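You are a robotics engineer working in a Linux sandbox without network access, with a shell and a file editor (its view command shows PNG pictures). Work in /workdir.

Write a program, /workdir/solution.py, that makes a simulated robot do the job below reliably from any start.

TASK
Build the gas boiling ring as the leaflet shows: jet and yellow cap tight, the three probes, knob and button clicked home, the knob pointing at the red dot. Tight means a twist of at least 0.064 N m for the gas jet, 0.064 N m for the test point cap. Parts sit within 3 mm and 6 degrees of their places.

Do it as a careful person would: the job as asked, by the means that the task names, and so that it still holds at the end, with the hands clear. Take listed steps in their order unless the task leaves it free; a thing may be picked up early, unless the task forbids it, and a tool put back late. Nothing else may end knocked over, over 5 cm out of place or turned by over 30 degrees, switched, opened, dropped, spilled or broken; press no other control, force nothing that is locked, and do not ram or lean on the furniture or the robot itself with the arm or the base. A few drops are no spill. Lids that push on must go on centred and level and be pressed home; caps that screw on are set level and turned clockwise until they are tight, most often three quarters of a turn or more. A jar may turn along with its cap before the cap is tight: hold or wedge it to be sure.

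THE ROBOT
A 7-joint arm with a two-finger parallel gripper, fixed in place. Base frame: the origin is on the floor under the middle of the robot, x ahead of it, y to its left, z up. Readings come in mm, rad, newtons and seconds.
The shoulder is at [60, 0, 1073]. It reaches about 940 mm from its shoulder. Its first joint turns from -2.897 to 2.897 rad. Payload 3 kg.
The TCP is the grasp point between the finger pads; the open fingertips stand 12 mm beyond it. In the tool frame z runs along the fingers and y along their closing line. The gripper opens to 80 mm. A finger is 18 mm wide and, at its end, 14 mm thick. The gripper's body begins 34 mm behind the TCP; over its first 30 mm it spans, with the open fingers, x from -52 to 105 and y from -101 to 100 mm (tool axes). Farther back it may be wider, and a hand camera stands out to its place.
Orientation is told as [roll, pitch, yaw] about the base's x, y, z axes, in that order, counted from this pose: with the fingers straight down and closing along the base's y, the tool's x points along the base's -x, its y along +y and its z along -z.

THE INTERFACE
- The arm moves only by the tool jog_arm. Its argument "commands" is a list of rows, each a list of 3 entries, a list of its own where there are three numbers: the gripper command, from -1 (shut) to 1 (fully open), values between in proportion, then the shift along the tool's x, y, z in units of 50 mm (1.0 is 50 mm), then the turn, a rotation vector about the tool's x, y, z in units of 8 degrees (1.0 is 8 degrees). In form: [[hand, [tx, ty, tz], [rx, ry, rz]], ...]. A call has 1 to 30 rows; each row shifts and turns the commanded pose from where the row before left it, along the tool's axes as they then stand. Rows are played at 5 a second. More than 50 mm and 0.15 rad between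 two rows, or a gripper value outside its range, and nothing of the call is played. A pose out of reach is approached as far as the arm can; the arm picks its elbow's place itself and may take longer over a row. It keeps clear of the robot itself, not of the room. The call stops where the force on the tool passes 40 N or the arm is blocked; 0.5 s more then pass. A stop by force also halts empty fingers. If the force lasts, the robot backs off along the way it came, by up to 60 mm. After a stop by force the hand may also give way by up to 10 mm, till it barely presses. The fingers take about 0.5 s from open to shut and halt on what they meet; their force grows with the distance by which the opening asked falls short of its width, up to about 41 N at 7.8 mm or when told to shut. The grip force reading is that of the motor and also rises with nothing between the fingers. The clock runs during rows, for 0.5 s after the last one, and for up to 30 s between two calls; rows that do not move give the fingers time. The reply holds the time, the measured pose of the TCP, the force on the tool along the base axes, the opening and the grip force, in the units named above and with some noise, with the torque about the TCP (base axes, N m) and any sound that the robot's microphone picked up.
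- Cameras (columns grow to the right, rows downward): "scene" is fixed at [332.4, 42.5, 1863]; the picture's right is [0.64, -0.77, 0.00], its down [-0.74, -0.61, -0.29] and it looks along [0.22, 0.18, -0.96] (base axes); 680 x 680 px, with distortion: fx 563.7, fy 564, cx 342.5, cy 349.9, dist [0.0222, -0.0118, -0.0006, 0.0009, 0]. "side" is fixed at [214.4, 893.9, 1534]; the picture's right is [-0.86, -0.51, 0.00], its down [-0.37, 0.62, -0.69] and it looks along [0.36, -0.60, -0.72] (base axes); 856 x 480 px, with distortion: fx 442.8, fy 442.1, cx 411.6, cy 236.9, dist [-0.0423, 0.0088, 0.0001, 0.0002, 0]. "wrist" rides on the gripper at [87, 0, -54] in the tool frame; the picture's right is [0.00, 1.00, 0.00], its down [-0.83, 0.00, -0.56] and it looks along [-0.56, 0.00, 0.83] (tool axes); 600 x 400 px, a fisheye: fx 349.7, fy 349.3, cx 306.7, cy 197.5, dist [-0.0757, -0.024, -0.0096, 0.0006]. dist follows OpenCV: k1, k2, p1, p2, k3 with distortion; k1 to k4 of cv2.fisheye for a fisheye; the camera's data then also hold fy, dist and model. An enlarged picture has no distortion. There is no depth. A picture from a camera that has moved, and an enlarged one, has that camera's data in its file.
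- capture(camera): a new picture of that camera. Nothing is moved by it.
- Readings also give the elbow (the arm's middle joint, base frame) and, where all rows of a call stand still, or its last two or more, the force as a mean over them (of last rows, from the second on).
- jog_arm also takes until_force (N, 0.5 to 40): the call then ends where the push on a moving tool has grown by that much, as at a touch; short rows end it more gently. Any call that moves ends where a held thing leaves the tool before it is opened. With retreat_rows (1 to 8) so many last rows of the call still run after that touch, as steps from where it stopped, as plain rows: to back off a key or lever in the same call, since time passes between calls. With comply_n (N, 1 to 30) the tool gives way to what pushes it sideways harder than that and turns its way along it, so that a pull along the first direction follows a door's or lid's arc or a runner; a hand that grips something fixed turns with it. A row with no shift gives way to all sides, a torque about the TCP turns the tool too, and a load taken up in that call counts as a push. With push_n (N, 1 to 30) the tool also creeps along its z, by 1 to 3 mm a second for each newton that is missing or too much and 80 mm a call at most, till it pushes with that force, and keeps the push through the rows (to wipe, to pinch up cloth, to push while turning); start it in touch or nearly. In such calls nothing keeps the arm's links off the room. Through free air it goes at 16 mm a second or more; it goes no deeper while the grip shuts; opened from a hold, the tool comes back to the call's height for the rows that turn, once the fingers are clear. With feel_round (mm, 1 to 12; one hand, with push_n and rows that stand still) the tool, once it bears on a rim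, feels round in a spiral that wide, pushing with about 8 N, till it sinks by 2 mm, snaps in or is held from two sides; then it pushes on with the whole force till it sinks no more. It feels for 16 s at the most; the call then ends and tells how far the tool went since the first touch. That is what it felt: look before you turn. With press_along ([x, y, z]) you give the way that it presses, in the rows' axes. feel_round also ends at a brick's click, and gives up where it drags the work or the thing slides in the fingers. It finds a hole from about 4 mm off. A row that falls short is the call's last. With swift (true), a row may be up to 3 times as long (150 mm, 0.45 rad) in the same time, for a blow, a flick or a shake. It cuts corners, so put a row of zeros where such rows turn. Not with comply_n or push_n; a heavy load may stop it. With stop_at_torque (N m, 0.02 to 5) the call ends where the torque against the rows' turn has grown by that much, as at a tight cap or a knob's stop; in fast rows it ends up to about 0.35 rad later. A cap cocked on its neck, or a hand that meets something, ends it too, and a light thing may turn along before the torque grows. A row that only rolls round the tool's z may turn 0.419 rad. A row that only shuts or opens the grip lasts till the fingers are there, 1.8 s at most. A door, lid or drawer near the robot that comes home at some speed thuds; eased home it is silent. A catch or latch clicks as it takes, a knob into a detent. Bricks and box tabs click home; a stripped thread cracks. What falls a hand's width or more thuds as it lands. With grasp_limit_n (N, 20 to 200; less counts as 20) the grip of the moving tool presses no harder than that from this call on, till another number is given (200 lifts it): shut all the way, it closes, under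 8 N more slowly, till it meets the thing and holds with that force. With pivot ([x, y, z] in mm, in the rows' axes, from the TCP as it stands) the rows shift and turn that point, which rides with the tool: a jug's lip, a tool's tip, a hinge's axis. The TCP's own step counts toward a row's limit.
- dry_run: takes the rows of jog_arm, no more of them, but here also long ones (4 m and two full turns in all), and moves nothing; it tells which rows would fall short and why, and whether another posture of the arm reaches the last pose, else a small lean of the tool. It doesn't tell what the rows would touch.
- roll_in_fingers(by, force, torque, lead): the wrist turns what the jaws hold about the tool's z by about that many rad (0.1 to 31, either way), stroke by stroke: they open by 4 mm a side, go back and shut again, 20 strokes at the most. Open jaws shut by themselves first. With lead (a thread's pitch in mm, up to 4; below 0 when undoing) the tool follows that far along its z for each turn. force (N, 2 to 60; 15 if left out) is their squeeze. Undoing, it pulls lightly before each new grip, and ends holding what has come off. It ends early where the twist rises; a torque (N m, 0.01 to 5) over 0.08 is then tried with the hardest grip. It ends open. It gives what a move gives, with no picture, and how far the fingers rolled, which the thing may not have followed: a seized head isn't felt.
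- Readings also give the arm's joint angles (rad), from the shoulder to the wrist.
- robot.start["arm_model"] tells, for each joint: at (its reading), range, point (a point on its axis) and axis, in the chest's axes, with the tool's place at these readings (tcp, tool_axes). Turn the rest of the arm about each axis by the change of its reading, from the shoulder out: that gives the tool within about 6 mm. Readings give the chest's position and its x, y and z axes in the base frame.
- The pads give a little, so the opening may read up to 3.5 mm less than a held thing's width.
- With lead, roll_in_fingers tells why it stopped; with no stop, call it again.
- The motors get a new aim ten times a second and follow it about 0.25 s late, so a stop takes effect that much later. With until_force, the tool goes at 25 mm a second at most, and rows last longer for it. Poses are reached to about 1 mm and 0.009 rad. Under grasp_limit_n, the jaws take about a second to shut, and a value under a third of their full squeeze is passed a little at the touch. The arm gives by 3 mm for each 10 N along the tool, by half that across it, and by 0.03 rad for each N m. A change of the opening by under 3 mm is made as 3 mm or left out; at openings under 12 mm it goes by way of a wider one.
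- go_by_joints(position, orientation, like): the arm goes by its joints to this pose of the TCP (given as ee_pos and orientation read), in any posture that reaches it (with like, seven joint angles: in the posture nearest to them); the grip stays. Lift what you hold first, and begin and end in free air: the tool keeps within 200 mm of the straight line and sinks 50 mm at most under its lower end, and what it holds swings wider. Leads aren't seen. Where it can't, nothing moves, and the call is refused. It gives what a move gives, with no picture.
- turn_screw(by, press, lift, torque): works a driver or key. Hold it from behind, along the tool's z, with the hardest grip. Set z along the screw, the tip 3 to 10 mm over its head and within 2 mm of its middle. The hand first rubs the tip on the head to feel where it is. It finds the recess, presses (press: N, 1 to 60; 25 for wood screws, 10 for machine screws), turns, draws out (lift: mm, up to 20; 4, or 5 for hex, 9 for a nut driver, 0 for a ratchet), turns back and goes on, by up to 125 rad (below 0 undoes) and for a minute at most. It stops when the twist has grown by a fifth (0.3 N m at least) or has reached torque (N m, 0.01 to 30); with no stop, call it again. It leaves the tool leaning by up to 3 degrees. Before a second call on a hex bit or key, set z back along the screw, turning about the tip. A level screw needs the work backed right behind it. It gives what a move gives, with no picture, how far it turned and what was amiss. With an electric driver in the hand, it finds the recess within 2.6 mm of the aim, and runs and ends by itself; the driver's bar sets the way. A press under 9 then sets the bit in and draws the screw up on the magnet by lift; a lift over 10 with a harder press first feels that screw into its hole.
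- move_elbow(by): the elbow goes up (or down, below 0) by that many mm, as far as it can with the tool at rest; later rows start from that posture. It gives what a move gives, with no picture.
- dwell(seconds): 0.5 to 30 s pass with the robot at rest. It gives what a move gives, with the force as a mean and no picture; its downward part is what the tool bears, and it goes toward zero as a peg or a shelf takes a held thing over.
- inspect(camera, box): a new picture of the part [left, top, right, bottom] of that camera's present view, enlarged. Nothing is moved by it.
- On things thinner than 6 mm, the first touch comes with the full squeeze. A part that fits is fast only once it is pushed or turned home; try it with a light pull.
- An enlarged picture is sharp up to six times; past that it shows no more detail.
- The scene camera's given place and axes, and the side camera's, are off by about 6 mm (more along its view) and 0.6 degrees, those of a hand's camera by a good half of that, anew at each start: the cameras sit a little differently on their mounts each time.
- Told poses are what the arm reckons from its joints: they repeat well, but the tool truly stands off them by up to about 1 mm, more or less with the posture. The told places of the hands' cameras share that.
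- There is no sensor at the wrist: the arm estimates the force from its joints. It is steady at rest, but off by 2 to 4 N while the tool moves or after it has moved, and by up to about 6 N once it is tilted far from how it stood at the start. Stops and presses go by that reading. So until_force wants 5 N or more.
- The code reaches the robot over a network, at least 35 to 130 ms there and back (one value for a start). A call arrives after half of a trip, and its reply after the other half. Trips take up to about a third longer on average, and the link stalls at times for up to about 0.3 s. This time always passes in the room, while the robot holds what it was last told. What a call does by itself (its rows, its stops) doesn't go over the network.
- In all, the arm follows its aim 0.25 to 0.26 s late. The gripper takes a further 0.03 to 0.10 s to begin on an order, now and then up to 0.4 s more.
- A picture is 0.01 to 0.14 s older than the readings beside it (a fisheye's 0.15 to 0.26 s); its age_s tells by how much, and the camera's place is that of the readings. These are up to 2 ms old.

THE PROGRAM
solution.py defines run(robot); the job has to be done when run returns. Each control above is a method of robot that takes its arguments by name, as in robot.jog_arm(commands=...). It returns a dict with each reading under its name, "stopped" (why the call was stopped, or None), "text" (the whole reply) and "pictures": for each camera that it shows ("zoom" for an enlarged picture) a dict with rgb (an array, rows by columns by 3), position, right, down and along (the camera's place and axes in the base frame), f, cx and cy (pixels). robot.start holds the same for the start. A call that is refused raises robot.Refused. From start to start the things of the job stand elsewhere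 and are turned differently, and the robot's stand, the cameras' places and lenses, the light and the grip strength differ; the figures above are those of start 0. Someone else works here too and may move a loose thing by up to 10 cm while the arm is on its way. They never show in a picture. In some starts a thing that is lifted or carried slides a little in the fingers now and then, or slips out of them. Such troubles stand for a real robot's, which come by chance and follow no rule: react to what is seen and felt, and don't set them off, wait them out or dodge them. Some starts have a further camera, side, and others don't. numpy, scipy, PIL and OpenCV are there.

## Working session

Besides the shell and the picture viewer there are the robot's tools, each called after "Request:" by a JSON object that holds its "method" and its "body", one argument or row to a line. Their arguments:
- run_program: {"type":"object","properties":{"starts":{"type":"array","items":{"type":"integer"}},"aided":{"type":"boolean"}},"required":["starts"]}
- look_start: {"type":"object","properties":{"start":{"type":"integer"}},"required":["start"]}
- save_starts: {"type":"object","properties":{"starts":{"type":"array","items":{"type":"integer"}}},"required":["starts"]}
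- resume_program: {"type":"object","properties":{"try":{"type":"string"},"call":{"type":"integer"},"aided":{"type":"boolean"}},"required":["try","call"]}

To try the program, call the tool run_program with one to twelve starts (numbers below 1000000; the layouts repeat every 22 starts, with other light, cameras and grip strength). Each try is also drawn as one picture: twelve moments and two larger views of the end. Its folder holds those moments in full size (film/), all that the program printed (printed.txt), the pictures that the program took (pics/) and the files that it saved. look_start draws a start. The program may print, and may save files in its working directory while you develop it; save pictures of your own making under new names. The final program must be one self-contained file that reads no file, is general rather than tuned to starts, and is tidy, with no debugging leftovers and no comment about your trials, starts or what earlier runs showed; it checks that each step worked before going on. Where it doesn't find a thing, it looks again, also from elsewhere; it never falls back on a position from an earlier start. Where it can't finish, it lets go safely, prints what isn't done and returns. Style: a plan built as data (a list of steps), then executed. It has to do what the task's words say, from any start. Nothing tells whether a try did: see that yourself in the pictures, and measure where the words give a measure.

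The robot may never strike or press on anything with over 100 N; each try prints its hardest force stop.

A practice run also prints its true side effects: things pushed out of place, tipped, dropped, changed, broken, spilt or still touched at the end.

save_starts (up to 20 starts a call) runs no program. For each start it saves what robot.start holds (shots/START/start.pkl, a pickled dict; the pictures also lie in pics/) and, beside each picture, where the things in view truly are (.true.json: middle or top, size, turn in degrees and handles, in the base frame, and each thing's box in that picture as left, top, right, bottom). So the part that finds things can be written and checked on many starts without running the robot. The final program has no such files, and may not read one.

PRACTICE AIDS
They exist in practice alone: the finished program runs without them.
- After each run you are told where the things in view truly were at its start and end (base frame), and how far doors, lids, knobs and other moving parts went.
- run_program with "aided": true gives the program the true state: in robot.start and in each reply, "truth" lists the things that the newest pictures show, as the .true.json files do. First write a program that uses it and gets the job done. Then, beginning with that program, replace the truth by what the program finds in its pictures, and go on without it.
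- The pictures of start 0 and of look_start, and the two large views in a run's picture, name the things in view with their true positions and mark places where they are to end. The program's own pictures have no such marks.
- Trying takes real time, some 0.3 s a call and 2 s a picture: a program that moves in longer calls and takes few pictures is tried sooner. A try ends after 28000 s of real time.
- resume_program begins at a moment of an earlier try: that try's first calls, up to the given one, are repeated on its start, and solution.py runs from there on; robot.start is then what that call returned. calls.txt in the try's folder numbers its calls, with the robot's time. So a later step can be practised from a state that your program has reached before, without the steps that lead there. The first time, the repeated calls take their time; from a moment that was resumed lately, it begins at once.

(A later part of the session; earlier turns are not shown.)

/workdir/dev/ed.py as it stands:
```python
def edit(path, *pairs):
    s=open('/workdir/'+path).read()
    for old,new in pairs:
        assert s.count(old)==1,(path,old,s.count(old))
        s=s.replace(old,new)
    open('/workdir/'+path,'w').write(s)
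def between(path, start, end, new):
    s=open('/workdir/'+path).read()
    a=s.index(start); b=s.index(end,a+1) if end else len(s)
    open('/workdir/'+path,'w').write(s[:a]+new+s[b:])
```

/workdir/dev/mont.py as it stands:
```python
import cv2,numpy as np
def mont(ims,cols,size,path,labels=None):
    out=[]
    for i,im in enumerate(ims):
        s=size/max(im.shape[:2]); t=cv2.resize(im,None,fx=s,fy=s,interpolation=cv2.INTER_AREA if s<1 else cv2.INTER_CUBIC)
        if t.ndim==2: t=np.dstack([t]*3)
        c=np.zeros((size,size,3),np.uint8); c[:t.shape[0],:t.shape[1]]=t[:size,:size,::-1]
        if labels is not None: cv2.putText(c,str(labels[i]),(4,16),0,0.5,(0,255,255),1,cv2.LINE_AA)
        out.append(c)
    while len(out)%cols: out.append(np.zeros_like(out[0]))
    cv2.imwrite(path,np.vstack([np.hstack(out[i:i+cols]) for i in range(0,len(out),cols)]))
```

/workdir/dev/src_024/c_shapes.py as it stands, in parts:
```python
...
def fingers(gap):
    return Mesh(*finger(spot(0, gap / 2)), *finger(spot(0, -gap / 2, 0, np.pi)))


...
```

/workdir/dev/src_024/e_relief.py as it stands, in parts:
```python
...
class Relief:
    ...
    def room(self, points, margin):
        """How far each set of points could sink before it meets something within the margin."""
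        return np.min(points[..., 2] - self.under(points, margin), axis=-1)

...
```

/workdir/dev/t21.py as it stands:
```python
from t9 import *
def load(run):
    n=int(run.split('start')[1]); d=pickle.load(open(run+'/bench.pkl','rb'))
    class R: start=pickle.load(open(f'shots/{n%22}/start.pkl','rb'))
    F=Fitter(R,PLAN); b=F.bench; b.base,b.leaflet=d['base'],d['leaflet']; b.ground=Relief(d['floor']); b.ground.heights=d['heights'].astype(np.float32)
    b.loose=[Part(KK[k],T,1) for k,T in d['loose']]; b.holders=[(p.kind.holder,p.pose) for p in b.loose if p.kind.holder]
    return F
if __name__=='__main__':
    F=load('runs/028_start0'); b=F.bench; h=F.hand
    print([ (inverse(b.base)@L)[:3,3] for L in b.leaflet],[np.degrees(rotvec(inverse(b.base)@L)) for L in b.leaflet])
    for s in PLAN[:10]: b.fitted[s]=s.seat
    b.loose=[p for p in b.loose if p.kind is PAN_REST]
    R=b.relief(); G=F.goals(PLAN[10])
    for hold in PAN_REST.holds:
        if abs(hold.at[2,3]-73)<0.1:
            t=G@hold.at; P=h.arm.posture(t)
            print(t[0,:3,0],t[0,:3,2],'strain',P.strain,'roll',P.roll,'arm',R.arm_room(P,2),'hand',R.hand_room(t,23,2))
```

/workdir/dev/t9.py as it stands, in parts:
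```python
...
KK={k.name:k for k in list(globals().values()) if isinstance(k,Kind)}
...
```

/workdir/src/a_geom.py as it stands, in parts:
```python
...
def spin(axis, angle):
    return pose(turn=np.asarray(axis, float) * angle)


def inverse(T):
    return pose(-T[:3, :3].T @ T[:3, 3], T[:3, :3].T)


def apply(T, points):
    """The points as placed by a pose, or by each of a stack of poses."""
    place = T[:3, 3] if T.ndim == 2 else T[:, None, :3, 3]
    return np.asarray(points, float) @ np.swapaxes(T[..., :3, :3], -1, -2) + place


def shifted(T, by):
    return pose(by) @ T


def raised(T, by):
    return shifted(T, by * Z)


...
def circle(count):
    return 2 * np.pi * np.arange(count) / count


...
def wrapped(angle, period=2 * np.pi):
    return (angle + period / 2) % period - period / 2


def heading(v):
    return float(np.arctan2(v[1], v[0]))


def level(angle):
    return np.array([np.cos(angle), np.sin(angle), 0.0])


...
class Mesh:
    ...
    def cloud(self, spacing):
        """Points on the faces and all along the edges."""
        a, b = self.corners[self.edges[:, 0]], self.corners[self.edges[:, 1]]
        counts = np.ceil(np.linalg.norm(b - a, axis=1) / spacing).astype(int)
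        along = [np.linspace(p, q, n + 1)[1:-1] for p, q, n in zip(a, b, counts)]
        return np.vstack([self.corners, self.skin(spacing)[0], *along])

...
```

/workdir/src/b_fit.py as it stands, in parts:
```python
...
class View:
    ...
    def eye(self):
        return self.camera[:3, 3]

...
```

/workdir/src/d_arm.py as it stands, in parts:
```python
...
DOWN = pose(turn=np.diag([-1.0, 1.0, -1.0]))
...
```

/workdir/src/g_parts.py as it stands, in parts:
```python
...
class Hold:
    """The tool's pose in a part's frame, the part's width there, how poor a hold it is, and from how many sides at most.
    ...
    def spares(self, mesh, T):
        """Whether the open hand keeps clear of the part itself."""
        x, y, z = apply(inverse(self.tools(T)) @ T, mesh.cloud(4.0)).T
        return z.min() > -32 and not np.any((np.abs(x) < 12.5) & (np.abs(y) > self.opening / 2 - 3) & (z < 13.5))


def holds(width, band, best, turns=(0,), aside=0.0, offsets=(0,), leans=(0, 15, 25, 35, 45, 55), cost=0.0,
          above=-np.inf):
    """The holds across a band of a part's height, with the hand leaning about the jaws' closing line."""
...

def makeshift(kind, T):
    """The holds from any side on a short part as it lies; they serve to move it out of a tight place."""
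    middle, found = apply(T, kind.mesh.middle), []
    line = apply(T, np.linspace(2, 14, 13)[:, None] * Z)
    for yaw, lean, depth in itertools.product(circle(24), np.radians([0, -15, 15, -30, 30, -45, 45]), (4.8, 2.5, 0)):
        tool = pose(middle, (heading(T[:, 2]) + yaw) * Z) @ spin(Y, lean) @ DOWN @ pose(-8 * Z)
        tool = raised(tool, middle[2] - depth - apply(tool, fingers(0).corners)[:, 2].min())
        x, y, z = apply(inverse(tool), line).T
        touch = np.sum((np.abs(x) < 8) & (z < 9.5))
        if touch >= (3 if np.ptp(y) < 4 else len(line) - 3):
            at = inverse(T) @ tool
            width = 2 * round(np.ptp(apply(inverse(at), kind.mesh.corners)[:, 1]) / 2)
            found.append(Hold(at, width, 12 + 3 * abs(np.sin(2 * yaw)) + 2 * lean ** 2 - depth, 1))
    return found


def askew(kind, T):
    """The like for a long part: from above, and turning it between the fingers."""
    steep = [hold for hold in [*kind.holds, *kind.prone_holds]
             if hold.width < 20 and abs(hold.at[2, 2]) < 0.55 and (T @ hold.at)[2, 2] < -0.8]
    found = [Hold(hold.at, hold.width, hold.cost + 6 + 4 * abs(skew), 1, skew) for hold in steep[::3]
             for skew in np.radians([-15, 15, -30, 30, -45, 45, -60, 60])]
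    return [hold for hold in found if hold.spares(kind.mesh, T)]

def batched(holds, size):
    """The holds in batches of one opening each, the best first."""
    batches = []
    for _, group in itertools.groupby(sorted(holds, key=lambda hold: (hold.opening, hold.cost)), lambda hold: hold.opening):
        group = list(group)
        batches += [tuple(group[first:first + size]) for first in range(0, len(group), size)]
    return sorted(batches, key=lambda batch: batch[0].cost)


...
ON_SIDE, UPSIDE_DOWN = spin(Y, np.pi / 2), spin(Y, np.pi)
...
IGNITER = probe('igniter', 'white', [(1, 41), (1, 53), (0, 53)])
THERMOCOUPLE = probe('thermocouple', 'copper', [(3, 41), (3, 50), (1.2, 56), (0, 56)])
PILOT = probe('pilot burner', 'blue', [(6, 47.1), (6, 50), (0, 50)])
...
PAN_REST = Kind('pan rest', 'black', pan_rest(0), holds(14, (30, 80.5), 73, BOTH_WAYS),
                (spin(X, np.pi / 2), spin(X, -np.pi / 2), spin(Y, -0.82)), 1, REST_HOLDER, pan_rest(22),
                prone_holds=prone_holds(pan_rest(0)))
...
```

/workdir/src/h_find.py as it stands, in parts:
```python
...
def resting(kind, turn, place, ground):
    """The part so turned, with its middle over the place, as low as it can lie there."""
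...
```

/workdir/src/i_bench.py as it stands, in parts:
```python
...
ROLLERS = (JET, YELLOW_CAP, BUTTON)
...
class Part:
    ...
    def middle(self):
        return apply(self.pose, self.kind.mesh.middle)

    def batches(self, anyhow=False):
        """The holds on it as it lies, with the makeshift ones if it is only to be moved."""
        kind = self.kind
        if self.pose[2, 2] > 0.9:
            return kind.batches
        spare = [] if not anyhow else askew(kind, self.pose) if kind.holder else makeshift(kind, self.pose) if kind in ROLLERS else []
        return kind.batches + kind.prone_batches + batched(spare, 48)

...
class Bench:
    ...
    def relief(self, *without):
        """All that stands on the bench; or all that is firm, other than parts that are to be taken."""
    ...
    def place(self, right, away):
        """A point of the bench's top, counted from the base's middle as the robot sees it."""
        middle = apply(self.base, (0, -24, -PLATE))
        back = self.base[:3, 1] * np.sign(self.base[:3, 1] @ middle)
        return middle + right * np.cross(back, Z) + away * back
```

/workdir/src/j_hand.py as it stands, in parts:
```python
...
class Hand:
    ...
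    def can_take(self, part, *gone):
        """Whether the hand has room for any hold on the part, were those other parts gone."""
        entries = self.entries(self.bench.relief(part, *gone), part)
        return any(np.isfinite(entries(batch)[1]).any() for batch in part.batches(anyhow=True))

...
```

```bash
cd /workdir; cut -c1-190 runs/035_start10/trace.txt | sed -n 20,225p; cat dev/t20.py
```

```text
[25]       igniter 0.37 at [565.2 -32.4 773.5] tilt 1 err [-0.8  2.6 -0.5] truetilt 0
[25]       thermocouple 0.34 at [560.9 -87.9 774.9] tilt 0 err [-0.1  2.1 -1.1] truetilt 0
[28]   refine igniter True 0.56 at [566.7 -34.8 773.9] tilt 1 err [ 0.7  0.2 -0.1] truetilt 0
[30]   refine thermocouple True 0.49 at [562.4 -89.6 774.7] tilt 1 err [ 1.4  0.4 -1.3] truetilt 0
[32]   refine gas jet True 0.56 at [ 536.1 -164.7  755.2] tilt 89 err [0.1 0.3 0.2] truetilt 90
[32]   plan none
[32]   HALT [555.1 311.2 818.3] [0. 1. 0.]
[32]   plan cost 8.4 at [-7.9  0.   8. ] hold lean 104 tool x [-1.   0.1 -0.3] z [ 0.3 -0.  -1. ]
[35]   refine gas jet True 0.67 at [ 536.2 -165.   755.1] tilt 90 err [0.2 0.  0.1] truetilt 90
[35]   plan cost 8.3 at [-7.9 -0.   7.9] hold lean 105 tool x [-1.   0.1 -0.3] z [ 0.3 -0.  -1. ]
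[40]   lower -0.8 [0.1 0.3] F [0.1, -0.2, 1.6]
[41]   grasp 16.3/14 skew 0.0 [ 9.5 -0.3  4.8]
[49]   lower 1.1 [ 0.8 -0.3] F [1.5, 1.1, 1.5]
[53]   refine gas jet True 0.58 at [556.3 321.2 817.2] tilt 90 err [1.3 0.2 0.2] truetilt 90
[53]   plan cost 4.8 at [-7.  0. 12.] hold lean 30 tool x [-0.  -0.5  0.9] z [-0.  -0.9 -0.5]
[56]   refine gas jet True 0.70 at [556.4 320.8 817.8] tilt 90 err [ 1.4 -0.2  0.8] truetilt 90
[56]   plan cost 4.6 at [-7.  0. 12.] hold lean 30 tool x [-0.  -0.5  0.9] z [-0.  -0.9 -0.5]
[61]   lower -0.0 [0.1 0.5] F [-1.6, 1.0, 0.3]
[62]    MOVED gas jet [2. 0. 1.] tilt 90 90
[62]   grasp 16.3/16 skew 0.0 [ 0.2  0.2 14.2]
[65]   gauge [-0.2 -0.6 -0. ] [ 0.1  0.  -0. ] 0.36 0.40 n30 at [576.3 230.8 866.1] tilt 0 err [ 0.3 -0.2  0.1] truetilt 0
[65]      base 0.41 [ 0.2  0.1 -0. ]
[69]   lower -0.4 [ 0.5 -0.5] F [0.5, 0.7, 1.7]
[70]   gauge [-0.   0.4  0. ] [ 0.1  0.  -0.1] 0.43 0.44 n30 at [575.9 229.7 845. ] tilt 0 err [-0.1 -0.3  0. ] truetilt 0
[70]      base 0.38 [-0.1  0.1 -0.1]
[73]     jog_arm {'until_force': 7.0} [577.0, 223.8, 842.1] F [-0.3, -0.3, 1.3] w 16.3 ['stopped in row 5: touch']
[73]   lower 10.1 [-0.3  0.5] F [-0.3, -0.3, 1.3]
[74]     jog_arm {'push_n': 8, 'feel_round': 4} [576.6, 222.7, 838.0] F [1.9, 0.5, 0.7] w 16.1 ['stopped in row 12: it sank and bears again, or is held from two sides']
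[74]   offered [ 0.6 -0.6  4. ]
[79]      base 0.50 [ 0.5 -0.3 -0. ]
[84]   lower -0.5 [-0.1  0.1] F [2.5, 0.3, 0.3]
[85]    MOVED gas jet [ 0.  0. -4.] tilt 0 0
[85]     roll_in_fingers {} [575.2, 230.3, 837.0] F [0.9, 0.0, 1.3] w 26.8 []
[86]     roll_in_fingers {} [575.1, 230.2, 837.5] F [0.3, -0.3, 0.4] w 26.4 ['stopped: the twist at the wrist rose to the torque asked for']
[87]     roll_in_fingers {} [575.2, 230.1, 837.5] F [0.6, 0.4, 0.1] w 24.4 ['stopped: the twist at the wrist rose to the torque asked for']
[89]      base 0.57 [-0.3 -0.1 -0. ]
[89]   seat gas jet [-0.  -0.   0.1] [ 0.3  0.1 39.4] 0.60
[89] STEP gas jet True clock 299 real 404
[92]   refine test point cap True 0.53 at [ 371.5 -161.   746.8] tilt 1
[92]   plan cost 1.3 at [-0. -0. 15.] hold lean 15 tool x [-0.7  0.7  0.2] z [-0.2  0.2 -1. ]
[95]   refine test point cap True 0.54 at [ 370.8 -161.   746.3] tilt 1
[95]   plan cost 1.4 at [ 0.   0.  16.5] hold lean 15 tool x [-0.7  0.7  0.2] z [-0.2  0.2 -1. ]
[100]   lower -0.1 [-0.2 -0.3] F [0.4, 1.3, 1.9]
[101]   grasp 16.5/18 skew 0.0 [-4.1  0.3 15.9]
[105]   gauge [-0.7 -0.3  0.1] [-0.2  0.  -0. ] 0.49 0.49 n10 at [442.2 315.7 856.7] tilt 0
[105]      base 0.61 [ 0.6  0.7 -0.2]
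[109]   lower -0.0 [-0.1 -0.3] F [2.6, 1.2, 1.5]
[110]   gauge [-0.   0.   0.1] [-0.2  0.  -0.1] 0.48 0.50 n10 at [442.6 315.6 835.9] tilt 0
[110]      base 0.60 [-0.1 -0.3 -0.4]
[113]     jog_arm {'until_force': 7.0} [441.4, 316.3, 834.4] F [1.9, 0.3, 2.4] w 16.5 ['stopped in row 5: touch']
[113]   lower 5.3 [-1.4  1.2] F [1.9, 0.3, 2.4]
[113]   offered [-1.1 -1.4  3.3]
[118]      base 0.57 [-0.3  0.4 -0. ]
[123]   lower 0.4 [ 0.2 -0.3] F [1.0, 1.5, 0.2]
[124]     roll_in_fingers {} [441.7, 315.5, 829.7] F [0.2, 1.6, 0.4] w 27.7 ['stopped: the twist at the wrist rose to the torque asked for']
[125]     roll_in_fingers {} [441.4, 315.7, 829.8] F [1.5, 0.5, 0.0] w 27.1 ['stopped: the twist at the wrist rose to the torque asked for']
[127]      base 0.40 [ 0.4 -0.2 -0.5]
[127]   seat test point cap [-0.2  0.1 -0.8] [ 0.1 -0.1  1. ] 0.56
[127] STEP test point cap True clock 437 real 552
[129]   refine igniter True 0.56 at [566.4 -35.1 774.2] tilt 1 err [ 0.4 -0.1  0.2] truetilt 0
[129]   plan cost 0.5 at [-0. -0. 33.] hold lean 0 tool x [ 0.9 -0.3  0. ] z [ 0. -0. -1.]
[134]   refine igniter True 0.55 at [566.2 -34.4 774.2] tilt 1 err [0.2 0.6 0.2] truetilt 0
[134]   plan cost 1.4 at [ 0.  0. 39.] hold lean 0 tool x [ 0.9 -0.4 -0. ] z [-0.  0. -1.]
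[139]   lower -0.4 [0.1 0.2] F [2.1, -1.6, 1.0]
[140]   grasp 10.6/12 skew 0.0 [ 0.1  0.  38.9]
[143]   gauge [-1.6 -0.  -0.7] [-0.2 -2.3 -0. ] 0.28 0.41 n10 at [578.8 275.2 874.3] tilt 3 err [-0.2  0.2  0.3] truetilt 0
[143]      base 0.54 [-0.3 -0.5 -0.4]
[147]   lower -0.1 [-0.1 -0.3] F [0.6, 1.7, 0.9]
[148]   gauge [-0.1  0.   0.1] [-0.1  0.  -0. ] 0.34 0.35 n10 at [577.9 273.6 852.8] tilt 0 err [-0.1 -0.4  0.8] truetilt 3
[148]      base 0.57 [-0.3 -0.  -0.2]
[151]     jog_arm {'until_force': 7.0} [577.7, 273.7, 858.8] F [0.8, 0.7, 2.4] w 11.0 ['stopped in row 3: touch']
[151]   lower 12.9 [ 0.1 -0.1] F [0.8, 0.7, 2.4]
[152]     jog_arm {'push_n': 8, 'feel_round': 5} [577.4, 273.9, 850.0] F [1.0, 0.8, 2.9] w 11.0 ['stopped in row 12: it sank and bears again, or is held from two sides']
[155]     jog_arm {'until_force': 7.0} [577.6, 274.2, 850.0] F [1.2, 0.4, 1.3] w 11.0 ['stopped in row 3: touch']
[155]   lower 4.1 [-0.2  0.2] F [1.2, 0.4, 1.3]
[155]   offered [-0.3  0.1  2.1]
[156]     jog_arm {'push_n': 30} [577.6, 274.4, 848.5] F [-9.5, -4.7, 30.9] w 11.0 ['heard: snap']
[160]      base 0.53 [ 0.3  0.  -0.5]
[160]   seat igniter [ 0.4 -0.1 -0.3] [-0.2 -0.9 -1.9] 0.55
[160] STEP igniter True clock 494 real 616
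[162]   refine thermocouple True 0.56 at [562.7 -89.2 774.6] tilt 1 err [ 1.7  0.8 -1.4] truetilt 0
[162]   plan cost 1.2 at [ 0.  0. 33.] hold lean 15 tool x [-0.9 -0.3 -0.2] z [ 0.2  0.1 -1. ]
[165]   refine thermocouple True 0.56 at [562.  -89.7 775.3] tilt 0 err [ 1.   0.3 -0.7] truetilt 0
[165]   plan cost 1.6 at [ 0.  0. 33.] hold lean 15 tool x [-0.9 -0.2 -0.3] z [ 0.2  0.1 -1. ]
[170]   lower -0.0 [-0.8 -0.3] F [1.4, -0.2, 0.2]
[171]   grasp 11.9/12 skew 0.0 [ 7.8  0.3 32.2]
[173]     jog_arm {} [572.3, 7.1, 842.4] F [2.0, -0.5, 0.8] w 0.0 ['stopped in row 4: the held thing left the tool']
[173] HITCH the arm was stopped: stopped in row 4: the held thing left the tool; the commanded pose is now the measured one
[174]    MOVED thermocouple [-58. -14.   0.] tilt 90 90
[175]   RECOVERED False
[175]   REVIEWED ['thermocouple', 'pilot burner', 'spill ring']
[177]   refine thermocouple False 1.00 at [572.9   7.7 775. ] tilt 0 err [145.9  77.7  21. ] truetilt 90
[179] find_parts 1s wanted 1 found 1
[179]       thermocouple 0.22 at [431.8 -84.7 752.9] tilt 90 err [  4.8 -14.7  -1.1] truetilt 90
[181]   refine thermocouple True 0.45 at [428.1 -68.9 752.2] tilt 92 err [ 1.1  1.1 -1.8] truetilt 90
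[183]   refine thermocouple True 0.40 at [428.2 -69.6 752. ] tilt 91 err [ 1.2  0.4 -2. ] truetilt 90
[183]   plan cost 12.7 at [10.   0.  29.5] hold lean 60 tool x [-0.1  0.8 -0.5] z [ 0.1 -0.5 -0.9]
[184]    MOVED gas knob [-29.  68.  -4.] tilt 14 0
[187]   refine thermocouple True 0.45 at [427.4 -69.8 753.6] tilt 90 err [ 0.4  0.2 -0.4] truetilt 90
[187]   plan none
[187]   HALT [ 463.2 -112.8  753. ] [-0. -1.  0.]
[187]   plan cost 8.3 at [10.   0.  35.5] hold lean 45 tool x [ 0.1 -0.7  0.7] z [ 0.1 -0.7 -0.7]
[190]   refine thermocouple True 0.38 at [428.  -70.  752.5] tilt 90 err [ 1.  -0.  -1.5] truetilt 90
[190]   plan cost 8.6 at [10.   0.  35.5] hold lean 45 tool x [ 0.1 -0.7  0.7] z [ 0.1 -0.7 -0.7]
[195]   lower 0.3 [0.1 0.3] F [-1.3, 0.2, 2.8]
[196]   grasp 11.0/12 skew 0.0 [18.  -0.1 32.7]
[203]   lower 2.0 [0.  0.6] F [2.5, -0.3, 3.4]
[207]     move_elbow {} [461.0, -136.4, 884.8] F [0.8, 0.7, 0.4] w 19.8 []
[208]   refine thermocouple True 0.30 at [ 464.2 -140.3  752.8] tilt 94 err [ 0.2 -0.3 -1.2] truetilt 90
[208]   plan cost 7.7 at [ 8.5  0.  34. ] hold lean 40 tool x [-0.   0.6  0.8] z [-0.   0.8 -0.6]
[211]   refine thermocouple True 0.35 at [ 463.9 -139.3  753.2] tilt 90 err [-0.1  0.7 -0.8] truetilt 90
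[211]   plan cost 6.1 at [ 8.5  0.  28. ] hold lean 35 tool x [-0.   0.6  0.8] z [-0.   0.8 -0.6]
[214]   refine thermocouple True 0.46 at [ 463.9 -138.8  748.2] tilt 90 err [-0.1  1.2 -5.8] truetilt 90
[214]   plan none
[214] HITCH the hand has no room to take the thermocouple
[216]   RECOVERED False
[216]   REVIEWED ['thermocouple', 'pilot burner', 'spill ring']
[218]     move_elbow {} [460.7, -134.8, 879.2] F [1.0, 1.9, -0.1] w 37.0 []
[219]   refine thermocouple True 0.35 at [ 465.4 -142.2  747.4] tilt 91 err [ 1.4 -2.2 -6.6] truetilt 90
[219]   plan cost 8.0 at [10.  0. 34.] hold lean 40 tool x [-0.   0.6  0.8] z [-0.   0.8 -0.6]
[222]   refine thermocouple True 0.45 at [ 463.8 -138.7  749.7] tilt 90 err [-0.2  1.3 -4.3] truetilt 90
[222]   plan cost 7.2 at [ 7. -0. 34.] hold lean 40 tool x [0.  0.6 0.8] z [ 0.   0.8 -0.6]
[227]     jog_arm {'until_force': 7.0} [463.8, -145.0, 762.7] F [1.7, -0.2, 3.8] w 27.9 ['stopped in row 3: touch']
[227]   lower 6.0 [ 0.  -0.3] F [1.7, -0.2, 3.8]
[227] HITCH the fingers met something 6 mm over the thermocouple
[229]   RECOVERED False
[229]   REVIEWED ['thermocouple', 'pilot burner', 'spill ring']
[231]     move_elbow {} [461.1, -135.0, 881.2] F [2.4, 1.0, 0.0] w 37.0 []
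[232]   refine thermocouple True 0.34 at [ 465.2 -142.1  747.8] tilt 90 err [ 1.2 -2.1 -6.2] truetilt 90
[232]   plan cost 9.1 at [10.  -0.  29.5] hold lean 60 tool x [-0.  -0.9 -0.5] z [ 0.   0.5 -0.9]
[234]     move_elbow {} [465.4, -166.1, 806.6] F [2.9, 0.1, -0.4] w 37.0 []
[236]   refine thermocouple True 0.30 at [ 464.5 -140.9  751.2] tilt 96 err [ 0.5 -0.9 -2.8] truetilt 90
[236]   plan cost 10.6 at [ 8.5 -0.  37. ] hold lean 65 tool x [ 0.  -0.9 -0.5] z [-0.   0.5 -0.9]
[239]   refine thermocouple True 0.50 at [ 464.4 -138.6  753.2] tilt 90 err [ 0.4  1.4 -0.8] truetilt 90
[239]   plan cost 8.0 at [ 8.5  0.  28. ] hold lean 55 tool x [-0.  -0.8 -0.6] z [ 0.   0.6 -0.8]
[242]   refine thermocouple True 0.52 at [ 464.6 -139.5  753.7] tilt 90 err [ 0.6  0.5 -0.3] truetilt 90
[242]   plan cost 7.8 at [ 8.5  0.  28. ] hold lean 55 tool x [-0.  -0.8 -0.6] z [ 0.   0.6 -0.8]
[247]   lower 0.9 [0.4 0.1] F [0.9, 0.4, 3.9]
[248]   grasp 10.8/12 skew 0.0 [-17.8   0.6  24.1]
[250]     jog_arm {} [543.2, 102.4, 848.8] F [2.2, 0.2, -0.7] w 0.0 ['stopped in row 19: the held thing left the tool']
[250] HITCH the arm was stopped: stopped in row 19: the held thing left the tool; the commanded pose is now the measured one
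[252]   RECOVERED False
[252]   REVIEWED ['thermocouple', 'pilot burner', 'spill ring']
[254]   refine thermocouple False 1.00 at [538.4 110.1 767. ] tilt 0 err [22.4 34.1 21. ] truetilt 90
[256] find_parts 1s wanted 1 found 1
[256]       thermocouple 0.45 at [517.4  76.6 744.9] tilt 88 err [ 1.4  0.6 -1.1] truetilt 90
[258]   refine thermocouple True 0.39 at [517.7  77.1 744.1] tilt 88 err [ 1.7  1.1 -1.9] truetilt 90
[258]   plan none
[258] HITCH the hand has no room to take the thermocouple
[260]   RECOVERED False
[260]   REVIEWED ['thermocouple', 'pilot burner', 'spill ring']
[262]   refine thermocouple True 0.44 at [518.3  77.5 743.7] tilt 89 err [ 2.3  1.5 -2.3] truetilt 90
[262]   plan none
[262] HITCH the hand has no room to take the thermocouple
[264]   RECOVERED False
[264]   REVIEWED ['thermocouple', 'pilot burner', 'spill ring']
[266]   refine thermocouple True 0.44 at [518.4  77.5 743.4] tilt 89 err [ 2.4  1.5 -2.6] truetilt 90
[266]   plan none
[266] HITCH the hand has no room to take the thermocouple
[268]   RECOVERED False
[268]   REVIEWED ['thermocouple', 'pilot burner', 'spill ring']
[270]   refine thermocouple True 0.41 at [518.2  77.4 743.2] tilt 89 err [ 2.2  1.4 -2.8] truetilt 90
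[270]   plan none
[270] HITCH the hand has no room to take the thermocouple
[272]   RECOVERED False
[272]   REVIEWED ['thermocouple', 'pilot burner', 'spill ring']
[274]   refine thermocouple True 0.43 at [518.4  77.9 743. ] tilt 89 err [ 2.4  1.9 -3. ] truetilt 90
[274]   plan none
[274] HITCH the hand has no room to take the thermocouple
[276]   RECOVERED False
[276]   REVIEWED ['thermocouple', 'pilot burner', 'spill ring']
[278]   refine thermocouple True 0.42 at [519.1  77.8 742.6] tilt 90 err [ 3.1  1.8 -3.4] truetilt 90
[278]   plan none
[278] HITCH the hand has no room to take the thermocouple
[280]   RECOVERED False
[280]   REVIEWED ['thermocouple', 'pilot burner', 'spill ring']
[282]   refine thermocouple True 0.43 at [518.9  77.7 742.4] tilt 89 err [ 2.9  1.7 -3.6] truetilt 90
[282]   plan none
[282] HITCH the hand has no room to take the thermocouple
[284]   RECOVERED False
[284]   REVIEWED ['thermocouple', 'pilot burner', 'spill ring']
[286]   refine thermocouple True 0.42 at [519.1  78.2 742.2] tilt 90 err [ 3.1  2.2 -3.8] truetilt 90
[286]   plan none
[286] HITCH the hand has no room to take the thermocouple
[288]   RECOVERED False
[288]   REVIEWED ['thermocouple', 'pilot burner', 'spill ring']
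[290]   refine thermocouple True 0.42 at [519.   77.9 742. ] tilt 90 err [ 3.   1.9 -4. ] truetilt 90
[290]   plan none
[290] HITCH the hand has no room to take the thermocouple
[292]   RECOVERED False
[292]   REVIEWED ['thermocouple', 'pilot burner', 'spill ring']
[294]   refine thermocouple True 0.42 at [519.3  77.8 742. ] tilt 90 err [ 3.3  1.8 -4. ] truetilt 90
[294]   plan none
[294] HITCH the hand has no room to take the thermocouple
[296]   RECOVERED False
[296]   REVIEWED ['thermocouple', 'pilot burner', 'spill ring']
[298]   refine thermocouple True 0.42 at [519.3  78.  741.9] tilt 91 err [ 3.3  2.  -4.1] truetilt 90
[298]   plan none
[298] HITCH the hand has no room to take the thermocouple
[300]   RECOVERED False
[300]   REVIEWED ['thermocouple', 'pilot burner', 'spill ring']
[302]   refine thermocouple True 0.44 at [519.3  78.2 741.9] tilt 90 err [ 3.3  2.2 -4.1] truetilt 90
[302]   plan none
[302] HITCH the hand has no room to take the thermocouple
[302] STEP thermocouple False clock 844 real 1006
[304]   RECOVERED False
# offline: whole plan with idealised moves, with one part dropped
from t9 import *
import re
class Sim(Fitter):
    def pick(self,part,view,goals,anyhow=False):
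        h=self.hand; g=h.plan_grip(part,goals,anyhow=anyhow)
        if not np.isfinite(g.cost): return False
        pivot=g.tool[:3,3]; h.origin=pose(pivot,g.hold.skew*Z)@shifted(part.pose,-pivot)
        h.held=Part(part.kind,inverse(g.tool)@h.origin); h.width=g.hold.width-1.2; self.bench.loose.remove(part)
        self.log+=f"{part.kind.name[:3]}{'~' if g.hold.skew else ''}({g.cost:.0f})"; return True
    def drop_at(self,goals):
        h=self.hand; p=Part(h.held.kind,h.plan_placing(goals),1); self.bench.loose.append(p); h.held=None; return p
    def set_down(self,goals,look=True): self.log+='up ' if self.drop_at(goals).pose[2,2]>.9 else 'lie '
    def do(self,step):
        for _ in range(8):
            if step in self.bench.fitted: return True
            try: aim=self.fetch(step); p=self.drop_at(self.goals(aim))
            except Hitch as e:
                if 'no room' in str(e) and 'BARE' not in self.log[-6:]: self.log+='BARE '; continue
                self.log+=f'FAIL[{step.name}: {e}]'; return False
            if aim in self.plan: self.bench.loose.remove(p); self.bench.fitted[aim]=aim.seat; self.log+='seat '
            else: self.log+='socket ' if aim.seat[2,3]>-9 else 'holder '
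        self.log+='LOOP'; return False
def sim(n):
    F=make(n,None); F.__class__=Sim; F.log=''
    F.scout.locate=lambda kind,choose:(choose([p for p in F.bench.loose if p.kind is kind]),None)
    return F
if __name__=='__main__':
  name=sys.argv[1]
  for n in map(int,sys.argv[2:]):
    rng=np.random.default_rng(n); F=sim(n); b=F.bench; loose0=[(p.kind,p.pose) for p in b.loose]
    for step in [s for s in PLAN if (s.kind is PAN_REST if name=='rest' else s.kind.holder is PROBE_HOLDER if name=='probe' else s.kind.name==name)]:
        b.loose=[Part(k,T,1) for k,T in loose0]; b.fitted={}; F.log=''
        for s in PLAN[:PLAN.index(step)]:
            ps=[p for p in b.loose if p.kind is s.kind]
            if ps: b.loose.remove(F.choose(s,ps))
            b.fitted[s]=s.seat
        ps=[p for p in b.loose if p.kind is step.kind]
        if not ps: continue
        part=F.choose(step,ps); R=b.relief(part); t0=time.time()
        for _ in range(300):
            u=rng.random()**3; place=part.middle*(1-u)+u*F.seated(step).middle+rng.normal(size=3)*25
            T=resting(part.kind,spin(Z,rng.random()*7)@part.kind.falls[rng.integers(min(2,len(part.kind.falls)))],place,b.ground)
            if R.room(apply(T,part.kind.mesh.cloud(3.)),0)>-1.1: break
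        part.pose=T; at=apply(inverse(b.base),part.middle)
        while todo:=[s for s in F.left() if s.kind is not BUTTON and any(p.kind is s.kind for p in b.loose)]:
            if not F.do(todo[0]): break
        print(n,at.round(),re.sub(r'\w+\([0-4]\)seat ','.',F.log),f'[{time.time()-t0:.0f}s]',flush=True)
```

View /workdir/runs/035_start10/film.png

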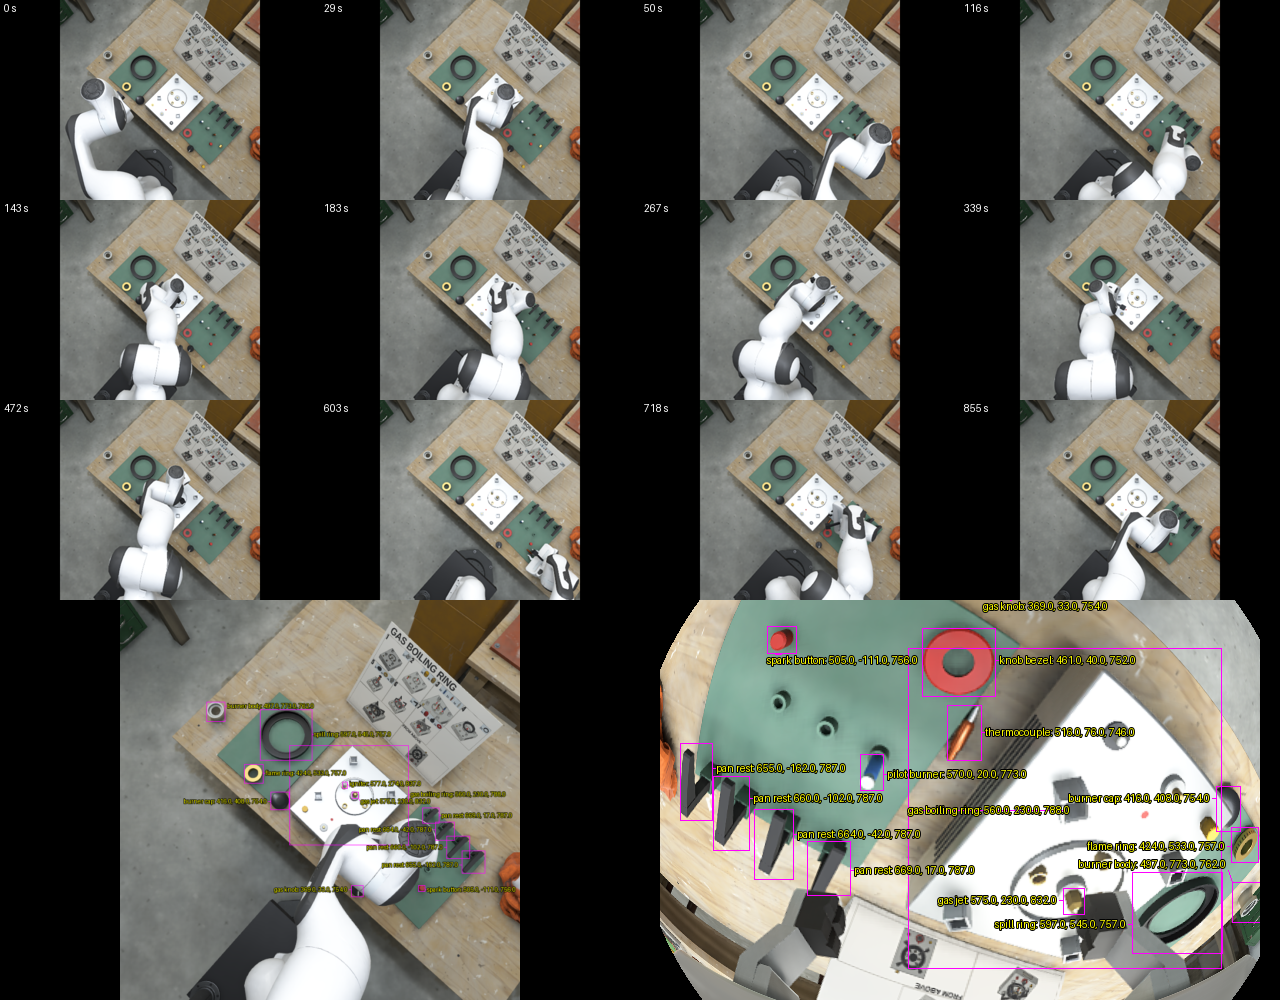

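```bash
cd /workdir; cat dev/show.py dev/lib.py dev/build.py; sed -n 245,262p runs/035_start10/calls.txt | cut -c1-200; cat dev/x1.py
```

```text
from lib import *
KINDS={k.name:k.mesh for k in list(globals().values()) if isinstance(k,Kind)}; KINDS['base']=BASE
def views(run):
    out=[]; calls=[int(l.split()[0]) for l in open(run+'/calls.txt') if 'inspect' in l]; pngs=sorted(glob.glob(run+'/pics/*_zoom.png'),key=lambda p:int(os.path.basename(p).split('_')[0])); file=dict(zip(calls[-len(pngs):],pngs))
    for n,tag,d,solids in pickle.load(open(run+'/views.pkl','rb')):
        v=asview(d); v.rgb=cv2.imread(file[n])[...,::-1].copy(); out.append((n,tag,v,solids))
    return out
if __name__=='__main__':
    run=glob.glob('runs/'+sys.argv[1]+'*')[0] if not sys.argv[1].startswith('runs') else sys.argv[1]
    want=sys.argv[2].split(','); cols=int(sys.argv[3]) if len(sys.argv)>3 else 4; size=int(sys.argv[4]) if len(sys.argv)>4 else 400
    ims,labels=[],[]
    for n,tag,v,solids in views(run):
        if (tag in want or str(n) in want) and f'{n} {tag}' not in labels:
            im=v.rgb.copy()
            if len(sys.argv)<6:
              for name,T in solids:
                try: im=draw(v,KINDS[name],T,300 if name=='base' else 90,im)
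                except Exception as e: pass
            ims.append(im); labels.append(f'{n} {tag}')
    mont(ims,cols,size,'v/a.png',labels)
import glob,pickle,sys,os,json,time
sys.path.insert(0,'/workdir/dev')
from mont import mont
for _f in sorted(glob.glob('/workdir/src/*.py')):
    exec(compile(open(_f).read(),_f,'exec'))
np.set_printoptions(precision=2,suppress=True,linewidth=170)
def draw(view,mesh,T,count=700,im=None,screens=(),col=None):
    im=view.rgb.copy() if im is None else im
    t=Trace(view,mesh,T,0.5,count,screens)
    if not len(t.points): return im
    m,w=t.match(apply(inverse(view.camera)@T,t.points),max(0.25,1/t.scale))
    for p,ww in zip(t.pixels,w):
        cv2.circle(im,(int(p[0]*8),int(p[1]*8)),8,col or ((0,255,0) if ww>0.15 else (255,0,255)),-1,cv2.LINE_AA,3)
    return im
def asview(d):
    v=View.__new__(View); v.cast=(0,0); v.__dict__.update(d); v.kept={}; return v
def loadlog(run):
    log,truth=pickle.load(open(run+'/log.pkl','rb')); return [(n,asview(d)) for n,d in log],truth
import glob,sys
s=''.join(open(f).read() for f in sorted(glob.glob('/workdir/src/*.py')))
for extra in sys.argv[1:]: s+='\n\n'+open(extra).read()
open('/workdir/solution.py','w').write(s)
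print(len(s.split('\n')),'lines')
245 707.4 s jog_arm
246 709.4 s jog_arm
247 710.8 s jog_arm
248 712.2 s jog_arm
249 713.5 s jog_arm
250 718.0 s jog_arm
251 719.5 s jog_arm
252 720.7 s jog_arm
253 724.9 s jog_arm
254 725.0 s inspect
255 727.7 s jog_arm
256 727.9 s inspect
257 731.1 s jog_arm
258 731.2 s inspect
259 739.0 s jog_arm
260 740.3 s jog_arm
261 741.7 s jog_arm
262 741.8 s inspect
def run(robot):
    np.set_printoptions(precision=1,suppress=True)
    arm=Arm(robot); arm.grip=-1.0
    def say(t): print(t,arm.tool[:3,3],np.degrees(rotvec(inverse(T0)@arm.tool)),arm.reading['force'],(arm.reading['stopped'] or '')[:150])
    T0=arm.tool; say('start')
    arm.follow([raised(T0,-36)],2.0,until_force=7); say('touch')
    arm.call('jog_arm', commands=arm.still(12), push_n=8, press_along=(arm.tool[:3, :3].T @ -Z).tolist(), feel_round=8); say('feel')
    for k in range(3):
        foot=np.r_[T0[:2,3],arm.tool[2,3]-73]
        arm.move(pose(foot)@swing(arm.tool[:3,3]-foot,Z)@pose(-foot)@arm.tool); say('lean')
        s=arm.follow([raised(arm.tool,T0[2,3]-36-arm.tool[2,3])],2,until_force=12); say('down')
        if arm.tool[2,3]<T0[2,3]-32: break
    arm.set_jaws(25); say('open')
    arm.move(raised(arm.tool,40))
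```

```bash
cd /workdir; cat > dev/t29.py <<'E'
# which lies near the base's wall can be taken (other parts gone)
from t21 import *
F=load('runs/035_start10'); b=F.bench; h=F.hand
kind=KK[sys.argv[1]]
if kind is THERMOCOUPLE:
  for z in (746,745,744,743):
    T=resting(kind,spin(Z,np.radians(-87+90+180))@ON_SIDE,np.array([516,76,0.]),b.ground); T=raised(T,z-746)
    p=Part(kind,T,1); print(z,p.middle,apply(inverse(b.base),p.middle),h.can_take(p))
b.loose=[]
for fall in list(kind.falls)+([] if kind.holder else [np.eye(4)]):
 print('fall',fall[:3,2])
 for side,ds in (('x+',(7,10,15,22,30,40,55,70,90)),('front',(7,12,20,30,45,70))):
  for d in ds:
    out=''
    for yaw in circle(24)[:12] if abs(fall[2,2])<0.99 or kind.order==1 else [0]:
        at=(120+d,-30,0) if side=='x+' else (20,-168-d,0)
        part=Part(kind,resting(kind,spin(Z,yaw+heading(b.base[:3,0])+np.pi/2*(side=='x+'))@fall,apply(b.base,at)+0,b.ground),1)
        if part.middle[2]>790: part.pose=raised(part.pose,b.ground.floor-apply(part.pose,kind.mesh.corners)[:,2].min())
        R=b.relief(part)
        if R.room(apply(part.pose,kind.mesh.cloud(3.)),0)<-1.1: out+='-'; continue
        out+='1' if h.can_take(part) else '0'
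    print(side,d,out,flush=True)
E
cd dev; cd ..; time python dev/t29.py thermocouple; python dev/show.py runs/035_start10 208,211,214,219,222,239,258,262 4 380
```

```text
746 [516.  76. 745.] [156.55 -53.67 -64.5 ] False
745 [516.  76. 744.] [156.55 -53.67 -65.5 ] False
744 [516.  76. 743.] [156.55 -53.67 -66.5 ] False
743 [516.  76. 742.] [156.55 -53.67 -67.5 ] False
fall [1. 0. 0.]
x+ 7 ------------
x+ 10 0----------0
x+ 15 10---------0
x+ 22 100-------00
x+ 30 0----------0
x+ 40 ------------
x+ 55 111111111110
x+ 70 1111111111--
x+ 90 --111111111-
front 7 ------------
front 12 00---------0
front 20 100-------00
front 30 100000-00000
front 45 100000000001
front 70 111111111111
real	0m19.377s
user	0m30.104s
sys	0m0.755s
```

View /workdir/v/a.png

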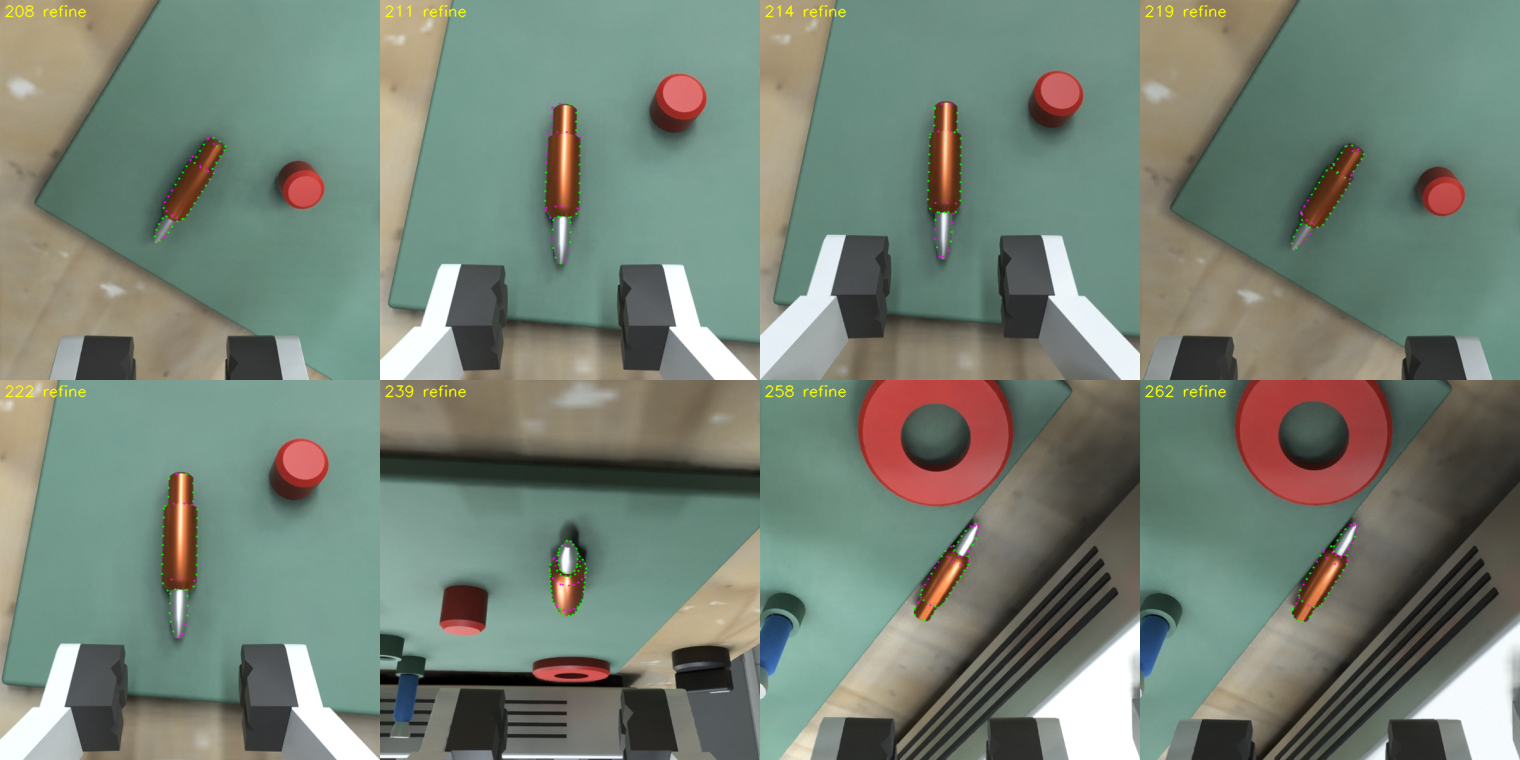

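```bash
cd /workdir; cp -r src dev/src_035; cat > /tmp/e1.py <<'E'
import sys; sys.path.insert(0,'/workdir/dev')
from ed import *
between('src/g_parts.py','def makeshift(kind, T):','def batched(holds, size):','''def makeshift(kind, T):
    """The holds from any side on a fallen part, by its ends or askew; they serve to move it out of a tight place."""
    found, length = [], kind.mesh.corners[:, 2].max()
    for yaw, lean in itertools.product(circle(24), np.radians([0, -15, 15, -25, 25, -35, 35, -45, 45])):
        skew = wrapped(yaw, np.pi)
        by_the_ends = kind is not PAN_REST and length * np.cos(skew) < 15
        skew, width = (0, length + 2) if by_the_ends else (skew, kind.holds[0].width)
        turn = spin(Z, heading(T[:, 2]) + yaw) @ spin(Y, lean) @ DOWN
        tip = apply(turn, (0, 0, 11.7)) * [1, 1, 0] + apply(turn, fingers(0).corners)[:, 2].min() * Z
        for share, aside, depth in itertools.product([0.5] if by_the_ends else (0.3, 0.45, 0.6),
                                                     (0, -3, 3, -6, 6, -9, 9) if by_the_ends else (0,), (4.8, 2.5, 0)):
            point = apply(T, share * length * Z)
            tool = shifted(turn, point - tip - depth * Z + aside * level(heading(T[:, 2]) + yaw))
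            x, _, z = apply(inverse(tool), point)
            if abs(x) < 7.5 and z < 10.5 and abs(skew) < 1.4:
                tool[:3, :3] = spin(Z, -skew)[:3, :3] @ tool[:3, :3]
                poor = 14 + 4 * abs(skew) + 3 * abs(np.sin(2 * yaw)) + 2 * lean ** 2 + 0.3 * abs(x) - depth
                found.append(Hold(inverse(T) @ tool, width, poor, 1, skew))
    return [hold for hold in found if hold.spares(kind.mesh, T)]


''')
edit('src/g_parts.py',("[(3, 41), (3, 50), (1.2, 56), (0, 56)]","[(2.6, 41), (2.6, 50), (1.2, 56), (0, 56)]"))
edit('src/i_bench.py',("        spare = [] if not anyhow else askew(kind, self.pose) if kind.holder else makeshift(kind, self.pose) if kind in ROLLERS else []\n",
"        spare = makeshift(kind, self.pose) if anyhow and (kind.holder or kind in ROLLERS) else []\n"))
E
python /tmp/e1.py; time python dev/t29.py thermocouple
```

```text
746 [516.  76. 745.] [156.55 -53.67 -64.5 ] False
745 [516.  76. 744.] [156.55 -53.67 -65.5 ] False
744 [516.  76. 743.] [156.55 -53.67 -66.5 ] False
743 [516.  76. 742.] [156.55 -53.67 -67.5 ] False
fall [1. 0. 0.]
x+ 7 ------------
x+ 10 11---------1
x+ 15 11---------1
x+ 22 111-------11
x+ 30 1----------1
x+ 40 ------------
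x+ 55 111111111111
x+ 70 1111111111--
x+ 90 --111111111-
front 7 ------------
front 12 11---------1
front 20 111-------11
front 30 111111-11111
front 45 111111111111
front 70 111111111111
real	0m25.189s
user	0m35.911s
sys	0m0.769s
```

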